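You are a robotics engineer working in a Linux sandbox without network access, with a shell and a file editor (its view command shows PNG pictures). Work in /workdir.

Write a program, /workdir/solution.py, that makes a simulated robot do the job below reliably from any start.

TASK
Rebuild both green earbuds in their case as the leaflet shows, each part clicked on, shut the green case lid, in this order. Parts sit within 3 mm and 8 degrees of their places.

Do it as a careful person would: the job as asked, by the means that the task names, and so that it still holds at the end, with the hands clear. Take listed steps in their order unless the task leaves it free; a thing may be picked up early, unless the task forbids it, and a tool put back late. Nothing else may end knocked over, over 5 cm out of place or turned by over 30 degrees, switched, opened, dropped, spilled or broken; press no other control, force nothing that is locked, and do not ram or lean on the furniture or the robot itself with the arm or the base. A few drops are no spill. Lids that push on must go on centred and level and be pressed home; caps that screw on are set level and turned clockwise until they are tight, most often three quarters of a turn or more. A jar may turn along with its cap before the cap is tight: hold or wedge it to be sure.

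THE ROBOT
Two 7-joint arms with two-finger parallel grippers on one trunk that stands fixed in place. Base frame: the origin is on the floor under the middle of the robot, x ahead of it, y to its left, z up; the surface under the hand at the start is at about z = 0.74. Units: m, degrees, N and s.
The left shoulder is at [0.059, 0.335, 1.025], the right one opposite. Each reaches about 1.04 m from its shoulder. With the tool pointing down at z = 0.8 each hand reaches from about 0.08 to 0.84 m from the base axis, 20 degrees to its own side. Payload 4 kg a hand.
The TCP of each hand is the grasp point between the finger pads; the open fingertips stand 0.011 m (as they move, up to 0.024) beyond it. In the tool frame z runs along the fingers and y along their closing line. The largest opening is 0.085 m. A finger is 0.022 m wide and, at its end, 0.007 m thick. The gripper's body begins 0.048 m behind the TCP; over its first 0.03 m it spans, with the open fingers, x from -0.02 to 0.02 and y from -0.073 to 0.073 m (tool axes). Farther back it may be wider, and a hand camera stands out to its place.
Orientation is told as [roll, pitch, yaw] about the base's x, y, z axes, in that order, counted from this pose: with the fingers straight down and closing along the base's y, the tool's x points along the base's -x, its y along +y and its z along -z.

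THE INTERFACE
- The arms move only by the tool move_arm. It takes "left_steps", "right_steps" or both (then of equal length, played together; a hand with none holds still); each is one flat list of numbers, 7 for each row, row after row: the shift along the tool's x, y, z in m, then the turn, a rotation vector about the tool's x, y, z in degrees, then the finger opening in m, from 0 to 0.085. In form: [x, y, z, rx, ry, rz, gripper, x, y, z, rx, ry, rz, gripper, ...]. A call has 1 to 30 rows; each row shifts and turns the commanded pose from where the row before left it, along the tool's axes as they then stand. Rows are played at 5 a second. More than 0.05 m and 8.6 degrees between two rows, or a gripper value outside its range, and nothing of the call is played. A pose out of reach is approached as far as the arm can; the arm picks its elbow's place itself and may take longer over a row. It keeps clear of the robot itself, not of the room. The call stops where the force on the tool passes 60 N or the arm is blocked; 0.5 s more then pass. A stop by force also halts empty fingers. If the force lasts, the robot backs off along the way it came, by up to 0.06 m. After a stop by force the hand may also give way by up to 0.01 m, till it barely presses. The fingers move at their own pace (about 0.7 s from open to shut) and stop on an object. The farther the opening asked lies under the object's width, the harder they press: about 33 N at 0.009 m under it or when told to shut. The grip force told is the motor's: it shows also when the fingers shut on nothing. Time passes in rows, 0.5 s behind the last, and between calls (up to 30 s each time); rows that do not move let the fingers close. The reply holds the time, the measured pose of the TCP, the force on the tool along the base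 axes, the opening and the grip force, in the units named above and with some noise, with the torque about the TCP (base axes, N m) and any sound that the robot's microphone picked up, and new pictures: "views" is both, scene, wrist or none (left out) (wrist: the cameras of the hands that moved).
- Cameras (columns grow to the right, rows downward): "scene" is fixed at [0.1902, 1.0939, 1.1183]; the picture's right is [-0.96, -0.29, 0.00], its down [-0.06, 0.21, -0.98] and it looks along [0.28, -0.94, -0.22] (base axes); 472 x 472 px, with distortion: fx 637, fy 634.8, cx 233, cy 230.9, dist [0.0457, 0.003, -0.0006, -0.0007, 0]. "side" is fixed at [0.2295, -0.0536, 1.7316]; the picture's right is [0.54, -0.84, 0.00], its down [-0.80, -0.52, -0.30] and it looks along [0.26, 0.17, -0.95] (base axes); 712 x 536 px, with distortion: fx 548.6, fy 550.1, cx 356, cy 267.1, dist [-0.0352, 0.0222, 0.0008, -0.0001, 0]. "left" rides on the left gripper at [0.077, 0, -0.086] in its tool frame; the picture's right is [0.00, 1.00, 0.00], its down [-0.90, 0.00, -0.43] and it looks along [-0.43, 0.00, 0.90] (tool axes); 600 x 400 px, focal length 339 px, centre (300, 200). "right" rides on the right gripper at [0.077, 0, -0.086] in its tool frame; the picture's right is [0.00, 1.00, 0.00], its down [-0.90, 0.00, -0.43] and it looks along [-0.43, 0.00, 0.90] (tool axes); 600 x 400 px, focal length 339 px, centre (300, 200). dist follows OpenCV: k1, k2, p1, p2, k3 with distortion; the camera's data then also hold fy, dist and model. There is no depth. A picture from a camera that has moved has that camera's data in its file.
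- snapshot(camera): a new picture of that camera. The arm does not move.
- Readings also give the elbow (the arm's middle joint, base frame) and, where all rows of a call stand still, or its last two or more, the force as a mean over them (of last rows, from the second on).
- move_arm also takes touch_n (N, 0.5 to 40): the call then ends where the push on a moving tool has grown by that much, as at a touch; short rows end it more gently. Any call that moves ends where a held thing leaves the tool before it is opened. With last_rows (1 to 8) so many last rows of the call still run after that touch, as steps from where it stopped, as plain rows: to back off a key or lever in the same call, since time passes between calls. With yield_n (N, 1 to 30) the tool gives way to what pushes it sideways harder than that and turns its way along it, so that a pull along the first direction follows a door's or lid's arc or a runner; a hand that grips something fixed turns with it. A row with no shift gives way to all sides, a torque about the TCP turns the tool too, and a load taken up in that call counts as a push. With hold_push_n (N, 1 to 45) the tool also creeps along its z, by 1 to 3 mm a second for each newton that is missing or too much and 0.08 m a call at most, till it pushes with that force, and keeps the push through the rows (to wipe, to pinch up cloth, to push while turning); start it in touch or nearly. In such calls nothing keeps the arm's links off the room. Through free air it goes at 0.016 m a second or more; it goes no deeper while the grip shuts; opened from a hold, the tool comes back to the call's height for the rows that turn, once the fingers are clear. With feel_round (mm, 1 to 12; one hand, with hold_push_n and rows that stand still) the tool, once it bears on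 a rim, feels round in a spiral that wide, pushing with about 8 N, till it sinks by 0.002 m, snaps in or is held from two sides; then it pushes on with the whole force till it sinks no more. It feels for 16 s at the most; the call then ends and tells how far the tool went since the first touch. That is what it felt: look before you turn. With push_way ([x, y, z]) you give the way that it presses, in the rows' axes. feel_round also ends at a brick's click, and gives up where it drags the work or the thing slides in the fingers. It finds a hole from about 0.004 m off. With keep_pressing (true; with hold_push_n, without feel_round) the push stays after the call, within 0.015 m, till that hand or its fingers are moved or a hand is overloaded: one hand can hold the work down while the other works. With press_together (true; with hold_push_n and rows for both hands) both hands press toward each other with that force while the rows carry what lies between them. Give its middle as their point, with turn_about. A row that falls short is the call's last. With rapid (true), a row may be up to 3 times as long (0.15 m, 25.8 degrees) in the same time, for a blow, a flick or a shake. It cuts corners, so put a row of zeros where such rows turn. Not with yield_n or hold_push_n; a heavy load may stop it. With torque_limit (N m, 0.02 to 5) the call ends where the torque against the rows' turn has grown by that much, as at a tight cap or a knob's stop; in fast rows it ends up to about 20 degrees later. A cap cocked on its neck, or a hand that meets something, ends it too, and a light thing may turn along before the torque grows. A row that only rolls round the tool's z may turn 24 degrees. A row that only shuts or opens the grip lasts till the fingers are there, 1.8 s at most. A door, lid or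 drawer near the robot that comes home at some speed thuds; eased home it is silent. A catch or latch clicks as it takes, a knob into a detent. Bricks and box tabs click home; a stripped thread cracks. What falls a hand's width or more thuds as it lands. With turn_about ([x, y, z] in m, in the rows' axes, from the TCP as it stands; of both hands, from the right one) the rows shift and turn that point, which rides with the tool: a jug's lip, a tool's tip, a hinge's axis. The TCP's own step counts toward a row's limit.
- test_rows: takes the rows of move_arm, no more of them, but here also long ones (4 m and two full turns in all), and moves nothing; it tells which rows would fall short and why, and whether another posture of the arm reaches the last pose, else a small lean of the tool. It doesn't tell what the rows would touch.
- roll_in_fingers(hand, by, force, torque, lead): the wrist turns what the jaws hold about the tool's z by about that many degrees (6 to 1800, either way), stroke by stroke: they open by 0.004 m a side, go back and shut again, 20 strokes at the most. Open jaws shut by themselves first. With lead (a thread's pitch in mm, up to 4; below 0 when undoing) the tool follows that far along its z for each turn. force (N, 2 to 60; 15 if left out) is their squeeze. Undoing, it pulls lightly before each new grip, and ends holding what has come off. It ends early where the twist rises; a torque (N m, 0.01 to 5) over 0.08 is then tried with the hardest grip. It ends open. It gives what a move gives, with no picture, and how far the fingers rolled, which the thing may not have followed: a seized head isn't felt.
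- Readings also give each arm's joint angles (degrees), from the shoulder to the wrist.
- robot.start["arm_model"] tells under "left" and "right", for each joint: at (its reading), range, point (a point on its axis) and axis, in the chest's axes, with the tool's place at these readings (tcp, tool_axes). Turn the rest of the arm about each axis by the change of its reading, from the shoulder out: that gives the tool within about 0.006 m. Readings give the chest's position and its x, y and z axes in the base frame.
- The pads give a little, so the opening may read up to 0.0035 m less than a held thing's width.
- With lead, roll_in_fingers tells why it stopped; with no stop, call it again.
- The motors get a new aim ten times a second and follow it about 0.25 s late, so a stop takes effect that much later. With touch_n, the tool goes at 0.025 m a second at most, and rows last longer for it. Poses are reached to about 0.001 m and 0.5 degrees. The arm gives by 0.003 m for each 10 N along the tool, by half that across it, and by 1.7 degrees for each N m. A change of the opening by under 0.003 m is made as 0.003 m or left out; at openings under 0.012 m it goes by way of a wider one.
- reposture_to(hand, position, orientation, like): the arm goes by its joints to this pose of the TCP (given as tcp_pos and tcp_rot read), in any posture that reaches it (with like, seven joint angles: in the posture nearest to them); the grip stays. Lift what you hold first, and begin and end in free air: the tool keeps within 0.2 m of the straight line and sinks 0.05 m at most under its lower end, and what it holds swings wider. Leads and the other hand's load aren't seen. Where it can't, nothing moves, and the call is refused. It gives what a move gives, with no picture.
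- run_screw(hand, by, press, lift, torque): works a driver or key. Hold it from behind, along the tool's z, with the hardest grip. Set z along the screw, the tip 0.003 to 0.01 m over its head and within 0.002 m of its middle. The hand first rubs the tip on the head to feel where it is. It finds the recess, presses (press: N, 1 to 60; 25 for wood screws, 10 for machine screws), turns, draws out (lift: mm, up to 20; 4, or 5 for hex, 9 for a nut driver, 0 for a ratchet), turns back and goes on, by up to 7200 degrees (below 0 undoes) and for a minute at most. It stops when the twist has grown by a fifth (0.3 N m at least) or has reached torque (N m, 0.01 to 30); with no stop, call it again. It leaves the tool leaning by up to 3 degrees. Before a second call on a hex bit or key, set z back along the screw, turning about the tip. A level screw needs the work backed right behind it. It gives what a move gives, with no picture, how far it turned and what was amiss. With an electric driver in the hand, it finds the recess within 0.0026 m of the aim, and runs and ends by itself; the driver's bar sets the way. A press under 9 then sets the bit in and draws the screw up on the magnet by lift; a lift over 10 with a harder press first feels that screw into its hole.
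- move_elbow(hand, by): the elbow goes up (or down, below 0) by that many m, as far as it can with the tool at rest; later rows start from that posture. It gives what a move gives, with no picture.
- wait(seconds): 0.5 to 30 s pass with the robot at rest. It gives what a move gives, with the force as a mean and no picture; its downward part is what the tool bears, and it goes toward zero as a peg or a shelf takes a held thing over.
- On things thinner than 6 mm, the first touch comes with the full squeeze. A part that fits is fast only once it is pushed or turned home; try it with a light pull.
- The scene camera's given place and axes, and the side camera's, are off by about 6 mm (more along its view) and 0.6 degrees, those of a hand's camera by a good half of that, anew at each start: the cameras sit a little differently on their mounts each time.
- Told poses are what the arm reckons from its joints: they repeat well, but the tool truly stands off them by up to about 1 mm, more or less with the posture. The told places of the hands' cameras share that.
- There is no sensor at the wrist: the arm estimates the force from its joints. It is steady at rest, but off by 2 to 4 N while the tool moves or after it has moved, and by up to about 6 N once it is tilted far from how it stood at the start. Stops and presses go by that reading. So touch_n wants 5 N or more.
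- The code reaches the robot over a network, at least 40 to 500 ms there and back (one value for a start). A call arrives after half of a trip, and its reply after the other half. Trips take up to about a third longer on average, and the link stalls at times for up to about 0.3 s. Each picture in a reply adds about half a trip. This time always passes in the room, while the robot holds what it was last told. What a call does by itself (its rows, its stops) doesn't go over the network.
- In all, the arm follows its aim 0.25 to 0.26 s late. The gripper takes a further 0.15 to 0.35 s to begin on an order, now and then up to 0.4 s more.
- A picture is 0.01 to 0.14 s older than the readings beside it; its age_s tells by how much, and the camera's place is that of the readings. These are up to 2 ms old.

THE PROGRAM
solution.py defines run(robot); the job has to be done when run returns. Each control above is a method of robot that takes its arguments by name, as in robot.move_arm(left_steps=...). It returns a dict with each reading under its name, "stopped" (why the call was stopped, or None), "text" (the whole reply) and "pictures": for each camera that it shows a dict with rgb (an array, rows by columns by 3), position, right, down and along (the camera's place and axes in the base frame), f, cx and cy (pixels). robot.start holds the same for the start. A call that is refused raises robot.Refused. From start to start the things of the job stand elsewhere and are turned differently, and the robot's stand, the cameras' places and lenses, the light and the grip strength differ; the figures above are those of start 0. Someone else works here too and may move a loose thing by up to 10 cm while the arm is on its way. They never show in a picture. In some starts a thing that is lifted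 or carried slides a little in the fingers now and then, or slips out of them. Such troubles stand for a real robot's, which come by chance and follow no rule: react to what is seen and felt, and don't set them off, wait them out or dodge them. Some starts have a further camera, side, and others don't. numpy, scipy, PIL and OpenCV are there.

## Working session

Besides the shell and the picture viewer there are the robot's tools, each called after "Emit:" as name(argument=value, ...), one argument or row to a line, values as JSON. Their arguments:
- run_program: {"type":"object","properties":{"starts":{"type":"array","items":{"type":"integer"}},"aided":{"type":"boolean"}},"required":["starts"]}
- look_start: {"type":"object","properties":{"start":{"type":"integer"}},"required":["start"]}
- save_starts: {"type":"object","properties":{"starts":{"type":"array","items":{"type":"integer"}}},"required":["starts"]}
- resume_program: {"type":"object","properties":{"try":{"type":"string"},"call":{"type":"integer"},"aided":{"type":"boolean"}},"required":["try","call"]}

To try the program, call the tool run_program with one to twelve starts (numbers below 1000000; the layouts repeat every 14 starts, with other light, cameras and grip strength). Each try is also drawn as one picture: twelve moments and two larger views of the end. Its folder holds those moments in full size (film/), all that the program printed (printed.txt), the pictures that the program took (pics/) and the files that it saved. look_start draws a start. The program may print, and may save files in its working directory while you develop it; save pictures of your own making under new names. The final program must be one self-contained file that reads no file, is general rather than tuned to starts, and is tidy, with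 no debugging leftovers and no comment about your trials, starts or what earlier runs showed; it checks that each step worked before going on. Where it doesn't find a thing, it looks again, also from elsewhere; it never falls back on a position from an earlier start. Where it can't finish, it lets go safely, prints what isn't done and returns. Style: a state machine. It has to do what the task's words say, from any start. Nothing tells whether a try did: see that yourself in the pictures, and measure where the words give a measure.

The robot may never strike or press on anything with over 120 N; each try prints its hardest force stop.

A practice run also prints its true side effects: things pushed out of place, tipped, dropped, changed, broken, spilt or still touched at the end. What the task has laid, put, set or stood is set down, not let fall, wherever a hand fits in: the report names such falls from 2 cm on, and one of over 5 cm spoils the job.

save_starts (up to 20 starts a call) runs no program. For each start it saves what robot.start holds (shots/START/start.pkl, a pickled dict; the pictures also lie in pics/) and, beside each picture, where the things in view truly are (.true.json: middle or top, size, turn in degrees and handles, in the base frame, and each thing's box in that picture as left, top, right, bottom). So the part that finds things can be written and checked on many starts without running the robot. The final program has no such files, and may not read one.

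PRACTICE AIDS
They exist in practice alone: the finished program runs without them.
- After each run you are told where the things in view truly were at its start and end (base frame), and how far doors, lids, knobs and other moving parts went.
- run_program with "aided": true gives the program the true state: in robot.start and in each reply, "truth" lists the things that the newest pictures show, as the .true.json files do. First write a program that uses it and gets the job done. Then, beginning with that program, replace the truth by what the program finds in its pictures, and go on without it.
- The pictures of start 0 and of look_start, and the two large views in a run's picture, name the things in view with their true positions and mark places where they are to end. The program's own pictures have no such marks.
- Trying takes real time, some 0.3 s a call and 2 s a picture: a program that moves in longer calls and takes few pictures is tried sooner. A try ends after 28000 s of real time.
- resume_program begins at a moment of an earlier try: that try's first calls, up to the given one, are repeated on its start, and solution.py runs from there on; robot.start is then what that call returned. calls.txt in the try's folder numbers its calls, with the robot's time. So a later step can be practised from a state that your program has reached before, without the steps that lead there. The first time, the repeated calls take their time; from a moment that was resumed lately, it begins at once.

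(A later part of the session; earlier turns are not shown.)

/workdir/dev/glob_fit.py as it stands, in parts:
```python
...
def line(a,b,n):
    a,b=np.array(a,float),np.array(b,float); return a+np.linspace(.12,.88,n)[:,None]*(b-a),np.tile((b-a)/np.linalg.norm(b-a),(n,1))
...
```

View /workdir/v/all_right.png

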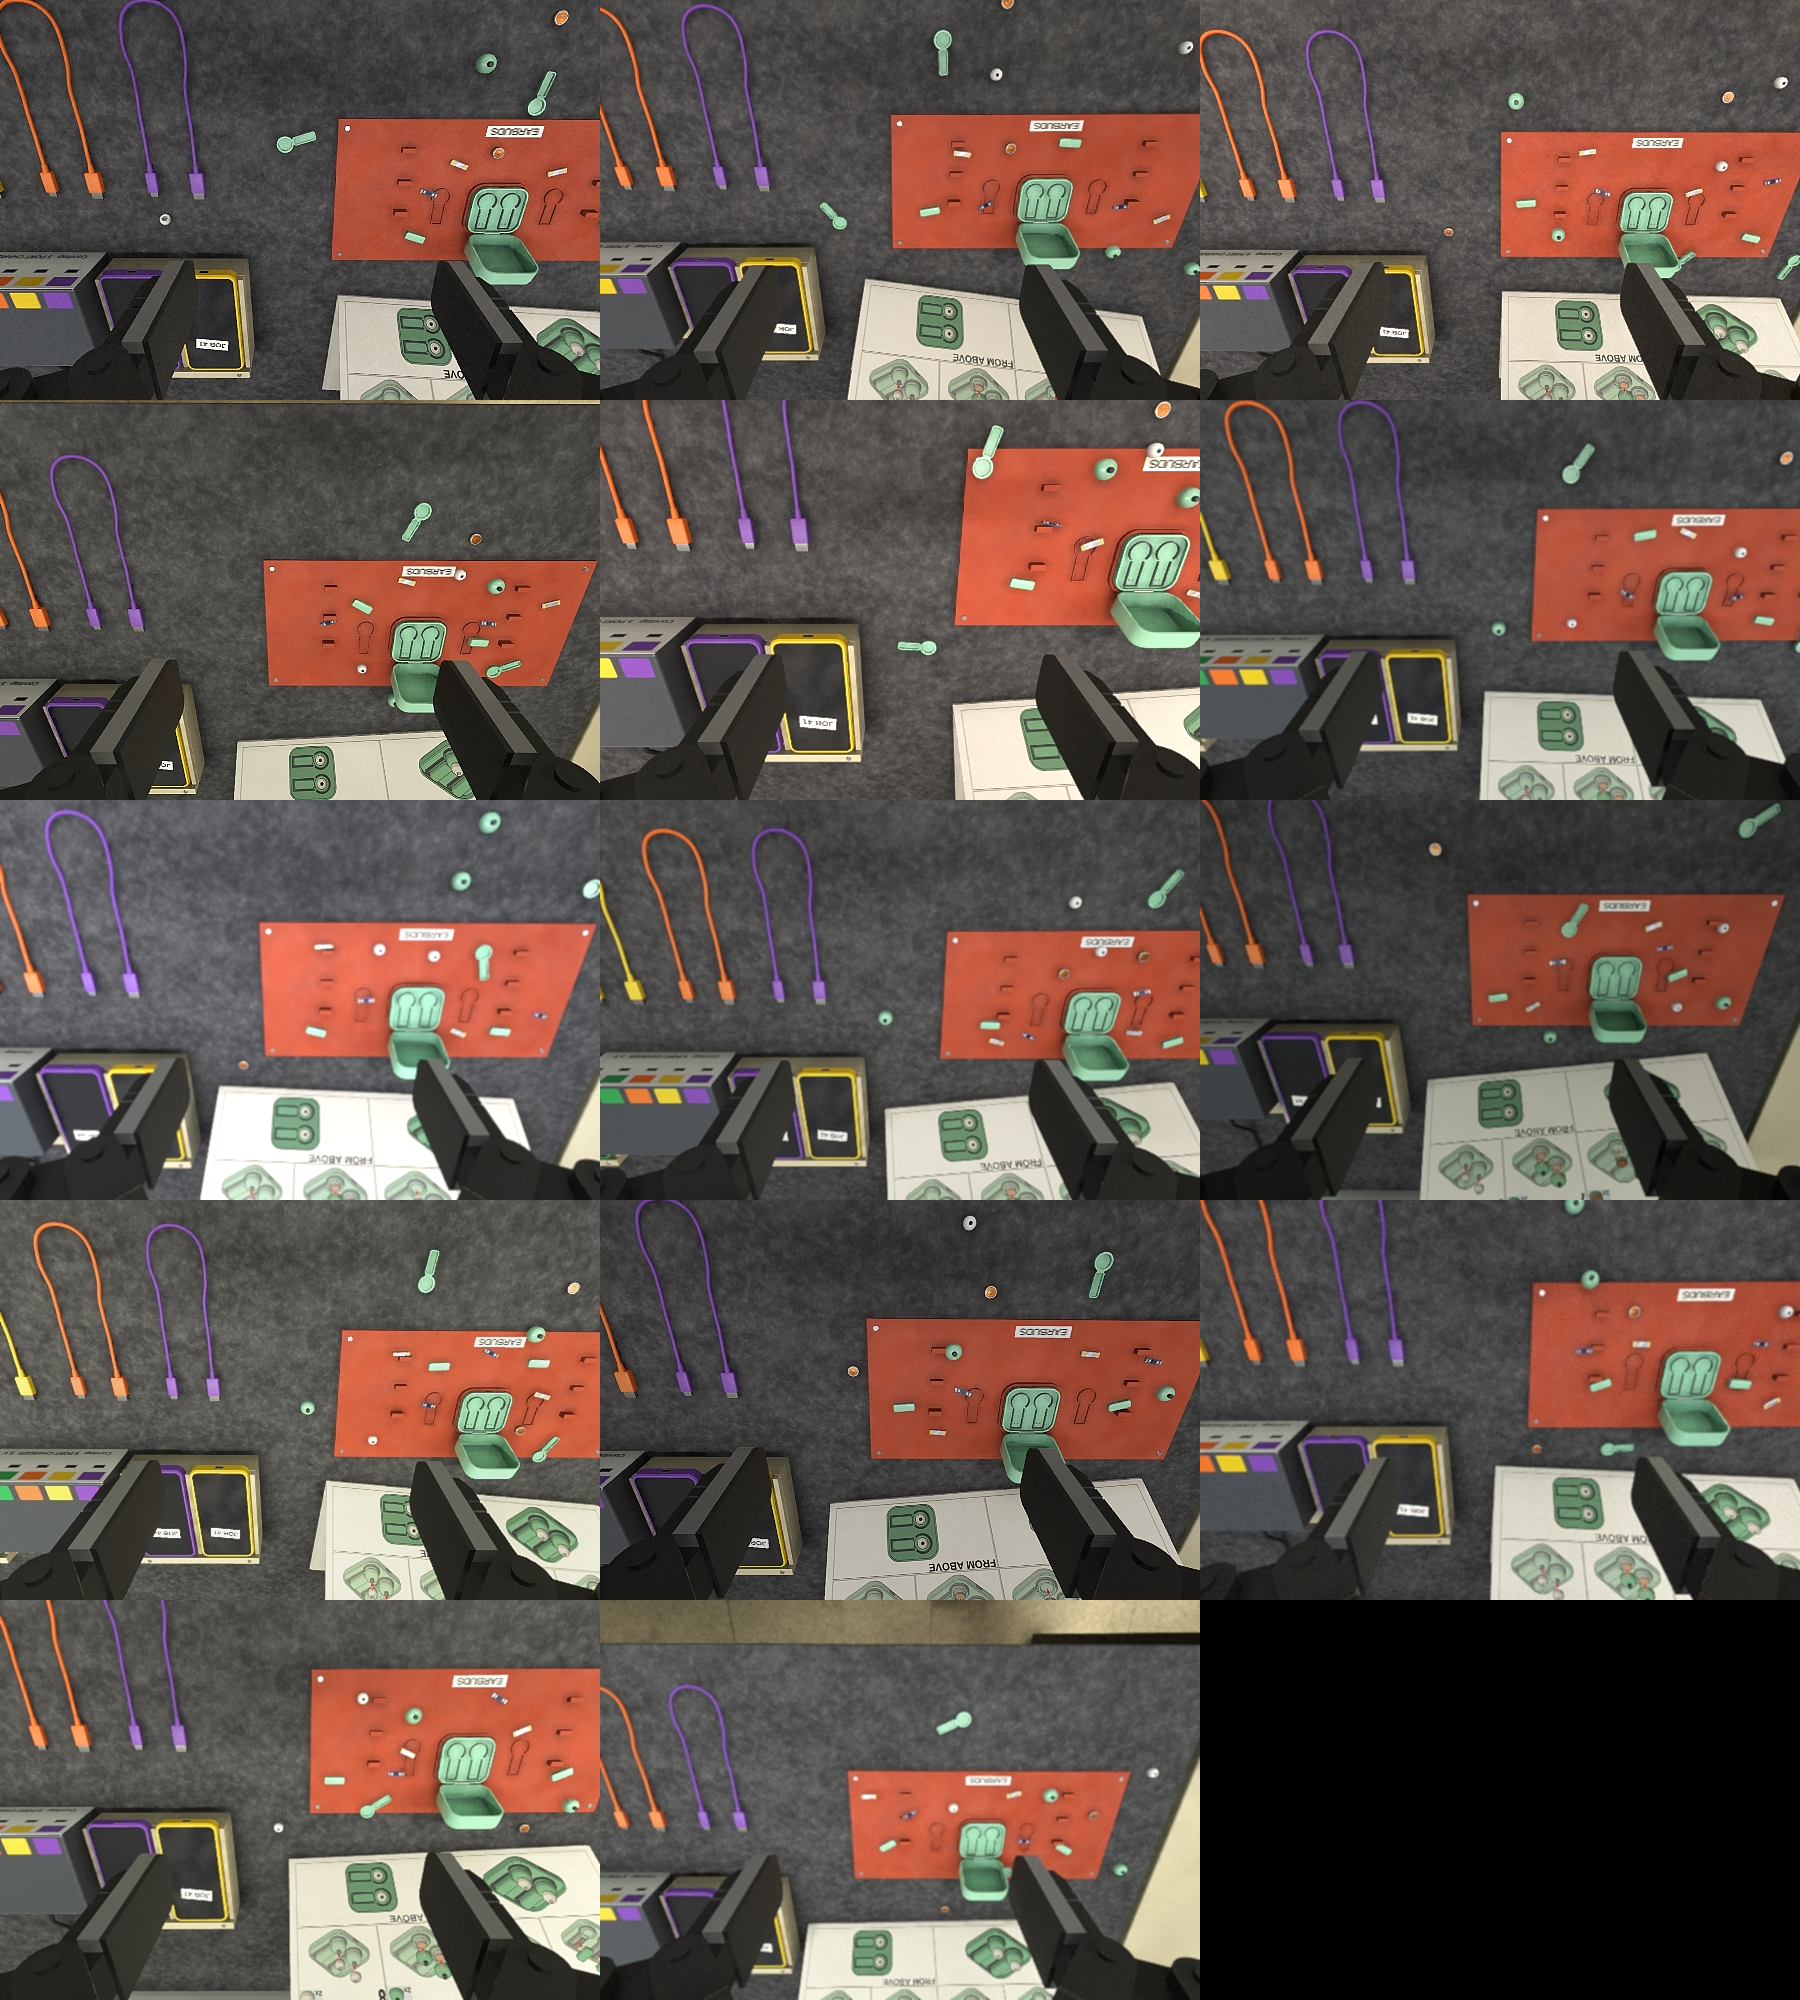

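```bash
cd /workdir; mkdir -p src; cat > src/a_hand.py <<'E'
"""Rebuilds two earbuds in their case, step by step as on the leaflet, and shuts the lid.

Lengths are in mm and angles in degrees. A pose of a hand is (x, y, z, yaw, pitch): the point
between the shut fingertips, the turn about the vertical and the lean about the closing line.
"""
from collections import namedtuple
from itertools import product

import cv2
import numpy as np
from scipy.ndimage import gaussian_filter1d
from scipy.optimize import least_squares
from scipy.spatial.transform import Rotation

# ---------------------------------------------------------------------------------- the hands

TIP = 24.6                  # shut fingertips beyond the TCP
PAD_HALF, PAD_THICK = 11.0, 6.6
WIDE_OPEN = 85.0
SHOULDER = np.array([59.0, 335.0, 1025.0])
WRIST_BEHIND, ARM_REACH = 335.0, 728.0
YAW_RANGE = (-20.0, 285.0)  # of the left hand; the right one mirrors it
STIFFNESS = 1.85            # N for each mm that the aim lies under the fingertips
UP = np.array([0.0, 0.0, 1.0])
STILL = [0.0] * 6


class Setback(Exception):
    """A step did not go as meant; the text tells what was seen or felt."""


def spin(axis, degrees):
    return Rotation.from_euler(axis, degrees, degrees=True).as_matrix()


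def unit(vectors):
    return vectors / np.maximum(np.linalg.norm(vectors, axis=-1, keepdims=True), 1e-9)


def wrap(degrees, period=360.0):
    return (degrees + period / 2) % period - period / 2


def attitude(yaw, pitch=0.0):
    """The tool's axes. A negative pitch lowers the side that bears the camera."""
    c, s = np.cos(np.radians(yaw)), np.sin(np.radians(yaw))
    a, b = np.cos(np.radians(pitch)), np.sin(np.radians(pitch))
    return np.array([[-c * a, -s, -c * b], [-s * a, c, -s * b], [b, 0.0, -a]])


def pose_at(point, yaw, pitch=0.0):
    return np.array([*point, yaw, pitch], float)


def shifted(pose, by):
    return pose + [*by, 0.0, 0.0]


def drawn_back(opening):
    """How far the fingertips fall back along their arc at this opening."""
    return 57.15 - np.sqrt(57.15 ** 2 - (opening / 2 - 5.8) ** 2)


def between(start, end, step):
    """Evenly spaced poses after start, up to end, that one row each can reach."""
    span = end - start
    count = int(max(np.linalg.norm(span[:3]) / step, (abs(span[3]) + abs(span[4])) / 8.2)) + 1
    return [start + span * i / count for i in range(1, count + 1)]


class Hand:
    def __init__(self, robot, side):
        self.robot, self.side = robot, side
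        self.sign = 1 if side == 'left' else -1
        self.shoulder = SHOULDER * [1, self.sign, 1]
        self.asked = WIDE_OPEN
        self.sounds = ''
        self.read(robot.start)
        picture = robot.start['pictures'][side]
        self.told_lens_axes = self.axes.T @ picture_axes(picture)
        self.lens_axes = self.told_lens_axes
        self.lens_place = self.axes.T @ (1000 * np.array(picture['position']) - self.pose[:3])

    def read(self, reply):
        self.reply = reply
        self.axes = spin('xyz', reply[self.side + '_tcp_rot']) @ attitude(0)
        self.tcp = 1000 * np.array(reply[self.side + '_tcp_pos'])
        yaw = np.degrees(np.arctan2(-self.axes[0, 1], self.axes[1, 1]))
        pitch = np.degrees(np.arctan2(self.axes[2, 0], -self.axes[2, 2]))
        self.pose = pose_at(self.tcp + TIP * self.axes[:, 2], self.own_yaw(yaw), pitch)
        self.push = reply[self.side + '_wrist_force'][2]
        self.opening = 1000 * reply[self.side + '_opening']
        self.squeeze = reply[self.side + '_grip_force']
        self.sounds += str(reply.get('heard') or '') + ' '

    def own_yaw(self, yaw):
        """The same heading, counted along the wrist's range."""
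        middle = self.sign * np.mean(YAW_RANGE)
        return middle + wrap(yaw - middle)

    def reaches(self, pose):
        wrist = pose[:3] - WRIST_BEHIND * attitude(*pose[3:])[:, 2]
        return (YAW_RANGE[0] <= self.sign * pose[3] <= YAW_RANGE[1]
                and np.linalg.norm(wrist - self.shoulder) < ARM_REACH)

    def rows(self, poses, step):
        rows, last, tcp, axes = [], self.pose, self.tcp, self.axes
        for goal in poses:
            for last in between(last, goal, step):
                new_axes = attitude(*last[3:])
                new_tcp = last[:3] - TIP * new_axes[:, 2]
                turn = Rotation.from_matrix(axes.T @ new_axes).as_rotvec(degrees=True)
                rows.append([*(axes.T @ (new_tcp - tcp)), *turn])
                tcp, axes = new_tcp, new_axes
        return rows

    def steps(self, rows):
        flat = [(*np.divide(row[:3], 1000), *row[3:], self.asked / 1000) for row in rows]
        return {self.side + '_steps': [float(value) for row in flat for value in row]}

    def play(self, rows, **options):
        """Plays the rows; tells whether they ran to their end."""
        for first in range(0, len(rows), 30):
            self.read(self.robot.move_arm(**self.steps(rows[first:first + 30]), **options))
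            if self.reply['stopped']:
                return False
        return True

    def go(self, *poses, step=42.0, **options):
        if not self.play(self.rows(poses, step) + [STILL], **options):
            raise Setback(self.reply['stopped'])
        if np.linalg.norm((self.pose - poses[-1])[:3]) > 5:
            raise Setback(f'the {self.side} arm fell short')

    def settle(self, pose, across=0.35, along=0.35):
        """Comes at the pose again and again: each arrival scatters, and tiny steps are lost."""
        if np.abs(pose - self.pose).max() > 1.5:
            self.go(pose, step=12.0)
        for attempt in range(8):
            miss = pose - self.pose
            if np.hypot(*miss[:2]) < across and abs(miss[2]) < along and np.abs(miss[3:]).max() < 0.6:
                return
            turn = Rotation.from_matrix(self.axes.T @ attitude(*pose[3:])).as_rotvec(degrees=True)
            gain = max(0.35, 0.8 / (attempt + 1)) if np.abs(miss[:3]).max() < 0.8 else 0.9
            rise = self.axes.T @ (2.5 * UP)
            self.play([[*(rise + gain * self.axes.T @ miss[:3]), *(gain * turn)], [*-rise, 0, 0, 0], STILL])

    def nudge(self, by, rest=2):
        """Shifts the aim, whether or not the fingers can follow."""
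        self.play([[*(self.axes.T @ by), 0, 0, 0]] + [STILL] * rest)

    def touch(self, depth):
        """Goes down until something is met; tells whether that happened."""
        if self.play(self.rows([shifted(self.pose, -depth * UP)], 1.0), touch_n=6):
            return False
        self.nudge(-1.1 * UP)
        return True

    def jaws(self, opening):
        self.asked = opening
        self.play([STILL])
        self.play([STILL] * 2)

    def picture(self):
        self.play([STILL], views='wrist')
        return self.reply['pictures'][self.side]


def picture_axes(picture):
    axes = np.array([picture['right'], picture['down'], picture['along']]).T
    return Rotation.from_matrix(axes).as_matrix()

E
cat > dev/collect.py <<'E'
import pickle
def run(robot):
    lid=[t for t in robot.start['truth'] if t['name']=='green case lid'][0]
    c0=1000*np.array([lid['pivot'][0]-0.03,lid['pivot'][1],0.74])
    hands=[Hand(robot,'left'),Hand(robot,'right')]; LOG=[]; parts={}
    def shot(h,tag,**k):
        pic=h.picture(); LOG.append(dict(tag=tag,side=h.side,reply={a:b for a,b in h.reply.items() if a not in('pictures','text')},pic={a:b for a,b in pic.items() if a!='rgb'},**k))
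        for t in h.reply['truth']:
            if 'size' in t and 'case' not in t['name'] and 'plug' not in t['name'] and 'lead' not in t['name']: parts[(t['name'],tuple(t['centre']))]=t
    def park(h): h.go(shifted(h.pose,[0,0,max(0,900-h.pose[2])]),pose_at([350,450*h.sign,975],0))
    def cam(h,place,pitches=(0,-10,-20,-30),yaw=0):
        for p in pitches:
            q=pose_at(place-attitude(yaw,p)@h.lens_place,yaw,p)
            if h.reaches(q): return q
    park(hands[1])
    for h in hands:
        h.go(cam(h,c0+[-140,40*h.sign,330])); shot(h,'over')
        h.go(pose_at(c0+[-90,80*h.sign,76],0))
        for o in (22,50,85): h.jaws(o); shot(h,'finger')
        for y in ((110,) if h.sign>0 else (-110,-330)):
            for x in (-270,-140,-10):
                q=cam(h,c0+[x,y,260]); h.go(q); shot(h,'survey')
        if h.sign>0:
            r=robot.test_rows(**h.steps(h.rows([h.pose+[400,0,0,0,0]],300))); print({a:b for a,b in r.items() if a!='pictures'},file=open('tr.txt','w'))
            r=robot.test_rows(**h.steps(h.rows([h.pose+[-40,0,0,0,0]],300))); print({a:b for a,b in r.items() if a!='pictures'},file=open('tr.txt','a'))
        q=cam(h,c0+[-25,0,200],(0,))
        if q is not None: h.go(q); shot(h,'case')
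        park(h)
    for h in hands:
        for t in list(parts.values()):
            p=1000*np.array(t['centre']); r=p-c0
            if (p[1]>0)!=(h.sign>0): continue
            for off in ((-45,70),(-45,-70),(-95,0)):
                low=r[0]+off[0]+100<25 or (abs(r[1]+off[1])>125 and r[0]+off[0]<20)
                hgt=140 if low else 190
                place=np.r_[p[:2]+np.array(off)*hgt/150,740+hgt]; q=cam(h,place)
                if q is None: continue
                q[2]=max(q[2],740+(28 if low else 82),740+1.73*(q[0]+25-c0[0]-120))
                if q[1]-c0[1]<-220 and q[0]>c0[0]+20: q[2]=max(q[2],810)
                top=max(830,q[2],h.pose[2])
                h.go(pose_at([*h.pose[:2],top],*h.pose[3:]),pose_at([*q[:2],top],*q[3:]),q); shot(h,'look',part=t)
        park(h)
    pickle.dump(dict(c0=c0,log=LOG,parts=list(parts.values()),start={s:(({a:b for a,b in robot.start['pictures'][s].items() if a!='rgb'})) for s in('left','right')},start_reply={a:b for a,b in robot.start.items() if a not in('pictures','text')}),open('log.pkl','wb'))
E
cat src/a_hand.py dev/collect.py > solution.py
```

```text
(no output)
```

Emit:
run_program(
  starts=[28,31],
  aided=true,
)

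```text
start 28: the program crashed; ended at 236 s after 141 calls; force stops 0; side effects: none; picture: runs/020_start28/film.png
truly, at the start (base frame, m): earbud body middle [0.527, -0.205, 0.742], turned -73.0 degrees; earbud body middle [0.477, 0.048, 0.742], turned -10.0 degrees; stick battery middle [0.561, 0.088, 0.746], turned -75.0 degrees; stem board middle [0.542, 0.152, 0.747], turned -94.0 degrees; stem lid middle [0.628, 0.174, 0.747], turned -110.0 degrees; earbud speaker middle [0.408, 0.044, 0.743], turned 81.0 degrees; earbud dome middle [0.446, 0.21, 0.747], turned 100.0 degrees; soft ear tip middle [0.625, -0.362, 0.745], turned -27.0 degrees; stick battery middle [0.553, -0.023, 0.746], turned -110.0 degrees; stem board middle [0.587, -0.052, 0.747], turned -106.0 degrees; stem lid middle [0.647, -0.059, 0.747], turned -109.0 degrees; earbud speaker middle [0.538, 0.016, 0.747], turned -101.0 degrees; earbud dome middle [0.448, -0.016, 0.747], turned -56.0 degrees; soft ear tip middle [0.701, -0.007, 0.744], turned 163.0 degrees; green case lid middle [0.661, 0.03, 0.777], turned to 106.0 degrees (shut 0.0, open 106.0); green earbud case middle [0.608, 0.03, 0.748], turned -90.0 degrees
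truly, at the end (base frame, m): earbud body middle [0.527, -0.205, 0.742], turned -73.0 degrees; earbud body middle [0.477, 0.048, 0.742], turned -10.0 degrees; stick battery middle [0.561, 0.088, 0.746], turned -75.0 degrees; stem lid middle [0.628, 0.174, 0.747], turned -110.0 degrees; earbud speaker middle [0.408, 0.044, 0.743], turned 81.0 degrees; earbud dome middle [0.446, 0.21, 0.747], turned 100.0 degrees; soft ear tip middle [0.625, -0.362, 0.745], turned -27.0 degrees; stick battery middle [0.526, -0.061, 0.746], turned -115.0 degrees; stem board middle [0.587, -0.052, 0.747], turned -106.0 degrees; stem lid middle [0.647, -0.059, 0.747], turned -109.0 degrees; earbud speaker middle [0.538, 0.016, 0.747], turned -101.0 degrees; earbud dome middle [0.448, -0.016, 0.747], turned -56.0 degrees; soft ear tip middle [0.701, -0.007, 0.744], turned 163.0 degrees; green case lid middle [0.661, 0.03, 0.777], turned to 106.0 degrees (shut 0.0, open 106.0); repaired phone middle [0.751, -0.396, 0.783], turned -90.0 degrees; repaired phone middle [0.751, -0.312, 0.783], turned -90.0 degrees
truly, parts that move: green case lid turns from 0 (shut) to 106 (open) degrees: 106 at the start, 106 to 106 on the way, 106 at the end
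Traceback (most recent call last):
  File "solution.py", line 213, in run
    h.go(pose_at([*h.pose[:2],top],*h.pose[3:]),pose_at([*q[:2],top],*q[3:]),q); shot(h,'look',part=t)
    ~~~~^^^^^^^^^^^^^^^^^^^^^^^^^^^^^^^^^^^^^^^^^^^^^^^^^^^^^^^^^^^^^^^^^^^^^^^
  File "solution.py", line 133, in go
    raise Setback(f'the {self.side} arm fell short')
<run_path>.Setback: the right arm fell short

start 31: the program crashed; ended at 75 s after 50 calls; force stops 0; side effects: none; picture: runs/020_start31/film.png
truly, at the start (base frame, m): earbud body middle [0.701, 0.049, 0.746], turned -66.0 degrees; earbud body middle [0.51, -0.093, 0.742], turned 155.0 degrees; stick battery middle [0.606, 0.082, 0.746], turned -73.0 degrees; stem board middle [0.634, 0.015, 0.746], turned -97.0 degrees; stem lid middle [0.659, 0.007, 0.749], turned -98.0 degrees; earbud speaker middle [0.786, 0.067, 0.743], turned -172.0 degrees; earbud dome middle [0.76, -0.085, 0.747], turned 15.0 degrees; soft ear tip middle [0.702, -0.136, 0.748], turned -27.0 degrees; stick battery middle [0.578, -0.094, 0.746], turned -104.0 degrees; stem board middle [0.634, -0.183, 0.745], turned -70.0 degrees; stem lid middle [0.61, -0.143, 0.747], turned -120.0 degrees; earbud speaker middle [0.528, -0.025, 0.743], turned -53.0 degrees; earbud dome middle [0.583, 0.011, 0.751], turned 138.0 degrees; soft ear tip middle [0.569, -0.034, 0.748], turned 40.0 degrees; green case lid middle [0.711, -0.07, 0.777], turned to 106.0 degrees (shut 0.0, open 106.0); purple lead middle [0.52, -0.444, 0.742]
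truly, at the end (base frame, m): earbud body middle [0.701, 0.049, 0.746], turned -66.0 degrees; earbud body middle [0.51, -0.093, 0.742], turned 155.0 degrees; stick battery middle [0.606, 0.082, 0.746], turned -73.0 degrees; stem board middle [0.634, 0.015, 0.746], turned -97.0 degrees; stem lid middle [0.659, 0.007, 0.749], turned -98.0 degrees; earbud speaker middle [0.786, 0.067, 0.743], turned -172.0 degrees; earbud dome middle [0.76, -0.085, 0.747], turned 15.0 degrees; soft ear tip middle [0.702, -0.136, 0.748], turned -27.0 degrees; stick battery middle [0.578, -0.094, 0.746], turned -104.0 degrees; stem board middle [0.634, -0.183, 0.745], turned -70.0 degrees; stem lid middle [0.61, -0.143, 0.747], turned -120.0 degrees; earbud speaker middle [0.528, -0.025, 0.743], turned -53.0 degrees; earbud dome middle [0.583, 0.011, 0.751], turned 138.0 degrees; soft ear tip middle [0.569, -0.034, 0.748], turned 40.0 degrees; green case lid middle [0.711, -0.07, 0.777], turned to 106.0 degrees (shut 0.0, open 106.0); purple lead middle [0.52, -0.444, 0.742]
truly, parts that move: green case lid turns from 0 (shut) to 106 (open) degrees: 106 at the start, 106 to 106 on the way, 106 at the end
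Traceback (most recent call last):
  File "solution.py", line 213, in run
    h.go(pose_at([*h.pose[:2],top],*h.pose[3:]),pose_at([*q[:2],top],*q[3:]),q); shot(h,'look',part=t)
    ~~~~^^^^^^^^^^^^^^^^^^^^^^^^^^^^^^^^^^^^^^^^^^^^^^^^^^^^^^^^^^^^^^^^^^^^^^^
  File "solution.py", line 133, in go
    raise Setback(f'the {self.side} arm fell short')
<run_path>.Setback: the left arm fell short
```

```bash
cd /workdir && ls -la . src dev runs | head -120 && cat src/a_hand.py
```

```text
.:
total 48
drwxr-xr-x  9 agent agent 4096 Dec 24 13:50 .
drwxr-xr-x 22 root  root  4096 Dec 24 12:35 ..
drwxr-xr-x  2 agent agent 4096 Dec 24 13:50 dev
drwxr-xr-x  2 agent agent 4096 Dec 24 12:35 pics
drwxr-xr-x 30 agent agent 4096 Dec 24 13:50 runs
drwxr-xr-x 16 agent agent 4096 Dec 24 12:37 shots
-rw-r--r--  1 agent agent 9648 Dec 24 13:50 solution.py
drwxr-xr-x  2 agent agent 4096 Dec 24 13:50 src
drwxr-xr-x  3 agent agent 4096 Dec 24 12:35 start0
drwxr-xr-x  2 agent agent 4096 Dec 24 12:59 v

dev:
total 92
drwxr-xr-x 2 agent agent 4096 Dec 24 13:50 .
drwxr-xr-x 9 agent agent 4096 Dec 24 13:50 ..
-rw-r--r-- 1 agent agent 2359 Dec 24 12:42 ba.py
-rw-r--r-- 1 agent agent 2630 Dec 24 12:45 base.py
-rw-r--r-- 1 agent agent  805 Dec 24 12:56 cal.pkl
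-rw-r--r-- 1 agent agent 2388 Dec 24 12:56 cal.py
-rw-r--r-- 1 agent agent 2757 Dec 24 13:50 collect.py
-rw-r--r-- 1 agent agent 4132 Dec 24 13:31 e1.py
-rw-r--r-- 1 agent agent 1555 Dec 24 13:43 e2.py
-rw-r--r-- 1 agent agent 1674 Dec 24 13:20 e3.py
-rw-r--r-- 1 agent agent 1904 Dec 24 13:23 e4.py
-rw-r--r-- 1 agent agent 1909 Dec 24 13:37 e5.py
-rw-r--r-- 1 agent agent 3970 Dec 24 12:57 fing.py
-rw-r--r-- 1 agent agent 2399 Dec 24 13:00 fing2.py
-rw-r--r-- 1 agent agent  805 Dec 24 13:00 fx.pkl
-rw-r--r-- 1 agent agent 4014 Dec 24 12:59 glob_fit.py
-rw-r--r-- 1 agent agent 2762 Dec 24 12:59 gx0.pkl
-rw-r--r-- 1 agent agent 2762 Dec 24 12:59 gx1.pkl
-rw-r--r-- 1 agent agent  976 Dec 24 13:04 lay.py
-rw-r--r-- 1 agent agent 3402 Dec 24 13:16 m1.py
-rw-r--r-- 1 agent agent  540 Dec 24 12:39 mos.py
-rw-r--r-- 1 agent agent  176 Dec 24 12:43 x0.npy

runs:
total 120
drwxr-xr-x 30 agent agent 4096 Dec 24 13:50 .
drwxr-xr-x  9 agent agent 4096 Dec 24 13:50 ..
drwxr-xr-x  4 agent agent 4096 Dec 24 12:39 002_start0
drwxr-xr-x  4 agent agent 4096 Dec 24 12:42 003_start0
drwxr-xr-x  4 agent agent 4096 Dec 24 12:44 004_start0
drwxr-xr-x  4 agent agent 4096 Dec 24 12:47 005_start0
drwxr-xr-x  4 agent agent 4096 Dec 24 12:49 006_start0
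drwxr-xr-x  4 agent agent 4096 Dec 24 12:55 007_start12
drwxr-xr-x  4 agent agent 4096 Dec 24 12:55 007_start14
drwxr-xr-x  4 agent agent 4096 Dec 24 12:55 007_start2
drwxr-xr-x  4 agent agent 4096 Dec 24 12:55 007_start22
drwxr-xr-x  4 agent agent 4096 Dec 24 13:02 008_start10
drwxr-xr-x  4 agent agent 4096 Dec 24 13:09 009_start12
drwxr-xr-x  4 agent agent 4096 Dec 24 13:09 009_start4
drwxr-xr-x  4 agent agent 4096 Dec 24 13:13 010_start4
drwxr-xr-x  4 agent agent 4096 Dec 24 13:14 011_start4
drwxr-xr-x  4 agent agent 4096 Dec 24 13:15 012_start4
drwxr-xr-x  4 agent agent 4096 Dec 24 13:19 013_start4
drwxr-xr-x  4 agent agent 4096 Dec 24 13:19 013_start8
drwxr-xr-x  4 agent agent 4096 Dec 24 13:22 014_start12
drwxr-xr-x  4 agent agent 4096 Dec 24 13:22 014_start4
drwxr-xr-x  4 agent agent 4096 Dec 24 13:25 015_start4
drwxr-xr-x  4 agent agent 4096 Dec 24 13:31 016_start4
drwxr-xr-x  4 agent agent 4096 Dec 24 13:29 016_start8
drwxr-xr-x  4 agent agent 4096 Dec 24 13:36 017_start4
drwxr-xr-x  4 agent agent 4096 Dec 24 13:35 017_start8
drwxr-xr-x  4 agent agent 4096 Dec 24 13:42 018_start4
drwxr-xr-x  4 agent agent 4096 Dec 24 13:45 019_start4
drwxr-xr-x  4 agent agent 4096 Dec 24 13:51 020_start28
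drwxr-xr-x  4 agent agent 4096 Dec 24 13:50 020_start31

src:
total 16
drwxr-xr-x 2 agent agent 4096 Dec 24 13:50 .
drwxr-xr-x 9 agent agent 4096 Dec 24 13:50 ..
-rw-r--r-- 1 agent agent 6891 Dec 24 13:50 a_hand.py
"""Rebuilds two earbuds in their case, step by step as on the leaflet, and shuts the lid.

Lengths are in mm and angles in degrees. A pose of a hand is (x, y, z, yaw, pitch): the point
between the shut fingertips, the turn about the vertical and the lean about the closing line.
"""
from collections import namedtuple
from itertools import product

import cv2
import numpy as np
from scipy.ndimage import gaussian_filter1d
from scipy.optimize import least_squares
from scipy.spatial.transform import Rotation

# ---------------------------------------------------------------------------------- the hands

TIP = 24.6                  # shut fingertips beyond the TCP
PAD_HALF, PAD_THICK = 11.0, 6.6
WIDE_OPEN = 85.0
SHOULDER = np.array([59.0, 335.0, 1025.0])
WRIST_BEHIND, ARM_REACH = 335.0, 728.0
YAW_RANGE = (-20.0, 285.0)  # of the left hand; the right one mirrors it
STIFFNESS = 1.85            # N for each mm that the aim lies under the fingertips
UP = np.array([0.0, 0.0, 1.0])
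STILL = [0.0] * 6


class Setback(Exception):
    """A step did not go as meant; the text tells what was seen or felt."""


def spin(axis, degrees):
    return Rotation.from_euler(axis, degrees, degrees=True).as_matrix()


def unit(vectors):
    return vectors / np.maximum(np.linalg.norm(vectors, axis=-1, keepdims=True), 1e-9)


def wrap(degrees, period=360.0):
    return (degrees + period / 2) % period - period / 2


def attitude(yaw, pitch=0.0):
    """The tool's axes. A negative pitch lowers the side that bears the camera."""
    c, s = np.cos(np.radians(yaw)), np.sin(np.radians(yaw))
    a, b = np.cos(np.radians(pitch)), np.sin(np.radians(pitch))
    return np.array([[-c * a, -s, -c * b], [-s * a, c, -s * b], [b, 0.0, -a]])


def pose_at(point, yaw, pitch=0.0):
    return np.array([*point, yaw, pitch], float)


def shifted(pose, by):
    return pose + [*by, 0.0, 0.0]


def drawn_back(opening):
    """How far the fingertips fall back along their arc at this opening."""
    return 57.15 - np.sqrt(57.15 ** 2 - (opening / 2 - 5.8) ** 2)


def between(start, end, step):
    """Evenly spaced poses after start, up to end, that one row each can reach."""
    span = end - start
    count = int(max(np.linalg.norm(span[:3]) / step, (abs(span[3]) + abs(span[4])) / 8.2)) + 1
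    return [start + span * i / count for i in range(1, count + 1)]


class Hand:
    def __init__(self, robot, side):
        self.robot, self.side = robot, side
        self.sign = 1 if side == 'left' else -1
        self.shoulder = SHOULDER * [1, self.sign, 1]
        self.asked = WIDE_OPEN
        self.sounds = ''
        self.read(robot.start)
        picture = robot.start['pictures'][side]
        self.told_lens_axes = self.axes.T @ picture_axes(picture)
        self.lens_axes = self.told_lens_axes
        self.lens_place = self.axes.T @ (1000 * np.array(picture['position']) - self.pose[:3])

    def read(self, reply):
        self.reply = reply
        self.axes = spin('xyz', reply[self.side + '_tcp_rot']) @ attitude(0)
        self.tcp = 1000 * np.array(reply[self.side + '_tcp_pos'])
        yaw = np.degrees(np.arctan2(-self.axes[0, 1], self.axes[1, 1]))
        pitch = np.degrees(np.arctan2(self.axes[2, 0], -self.axes[2, 2]))
        self.pose = pose_at(self.tcp + TIP * self.axes[:, 2], self.own_yaw(yaw), pitch)
        self.push = reply[self.side + '_wrist_force'][2]
        self.opening = 1000 * reply[self.side + '_opening']
        self.squeeze = reply[self.side + '_grip_force']
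        self.sounds += str(reply.get('heard') or '') + ' '

    def own_yaw(self, yaw):
        """The same heading, counted along the wrist's range."""
        middle = self.sign * np.mean(YAW_RANGE)
        return middle + wrap(yaw - middle)

    def reaches(self, pose):
        wrist = pose[:3] - WRIST_BEHIND * attitude(*pose[3:])[:, 2]
        return (YAW_RANGE[0] <= self.sign * pose[3] <= YAW_RANGE[1]
                and np.linalg.norm(wrist - self.shoulder) < ARM_REACH)

    def rows(self, poses, step):
        rows, last, tcp, axes = [], self.pose, self.tcp, self.axes
        for goal in poses:
            for last in between(last, goal, step):
                new_axes = attitude(*last[3:])
                new_tcp = last[:3] - TIP * new_axes[:, 2]
                turn = Rotation.from_matrix(axes.T @ new_axes).as_rotvec(degrees=True)
                rows.append([*(axes.T @ (new_tcp - tcp)), *turn])
                tcp, axes = new_tcp, new_axes
        return rows

    def steps(self, rows):
        flat = [(*np.divide(row[:3], 1000), *row[3:], self.asked / 1000) for row in rows]
        return {self.side + '_steps': [float(value) for row in flat for value in row]}

    def play(self, rows, **options):
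        """Plays the rows; tells whether they ran to their end."""
        for first in range(0, len(rows), 30):
            self.read(self.robot.move_arm(**self.steps(rows[first:first + 30]), **options))
            if self.reply['stopped']:
                return False
        return True

    def go(self, *poses, step=42.0, **options):
        if not self.play(self.rows(poses, step) + [STILL], **options):
            raise Setback(self.reply['stopped'])
        if np.linalg.norm((self.pose - poses[-1])[:3]) > 5:
            raise Setback(f'the {self.side} arm fell short')

    def settle(self, pose, across=0.35, along=0.35):
        """Comes at the pose again and again: each arrival scatters, and tiny steps are lost."""
        if np.abs(pose - self.pose).max() > 1.5:
            self.go(pose, step=12.0)
        for attempt in range(8):
            miss = pose - self.pose
            if np.hypot(*miss[:2]) < across and abs(miss[2]) < along and np.abs(miss[3:]).max() < 0.6:
                return
            turn = Rotation.from_matrix(self.axes.T @ attitude(*pose[3:])).as_rotvec(degrees=True)
            gain = max(0.35, 0.8 / (attempt + 1)) if np.abs(miss[:3]).max() < 0.8 else 0.9
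            rise = self.axes.T @ (2.5 * UP)
            self.play([[*(rise + gain * self.axes.T @ miss[:3]), *(gain * turn)], [*-rise, 0, 0, 0], STILL])

    def nudge(self, by, rest=2):
        """Shifts the aim, whether or not the fingers can follow."""
        self.play([[*(self.axes.T @ by), 0, 0, 0]] + [STILL] * rest)

    def touch(self, depth):
        """Goes down until something is met; tells whether that happened."""
        if self.play(self.rows([shifted(self.pose, -depth * UP)], 1.0), touch_n=6):
            return False
        self.nudge(-1.1 * UP)
        return True

    def jaws(self, opening):
        self.asked = opening
        self.play([STILL])
        self.play([STILL] * 2)

    def picture(self):
        self.play([STILL], views='wrist')
        return self.reply['pictures'][self.side]


def picture_axes(picture):
    axes = np.array([picture['right'], picture['down'], picture['along']]).T
    return Rotation.from_matrix(axes).as_matrix()
```

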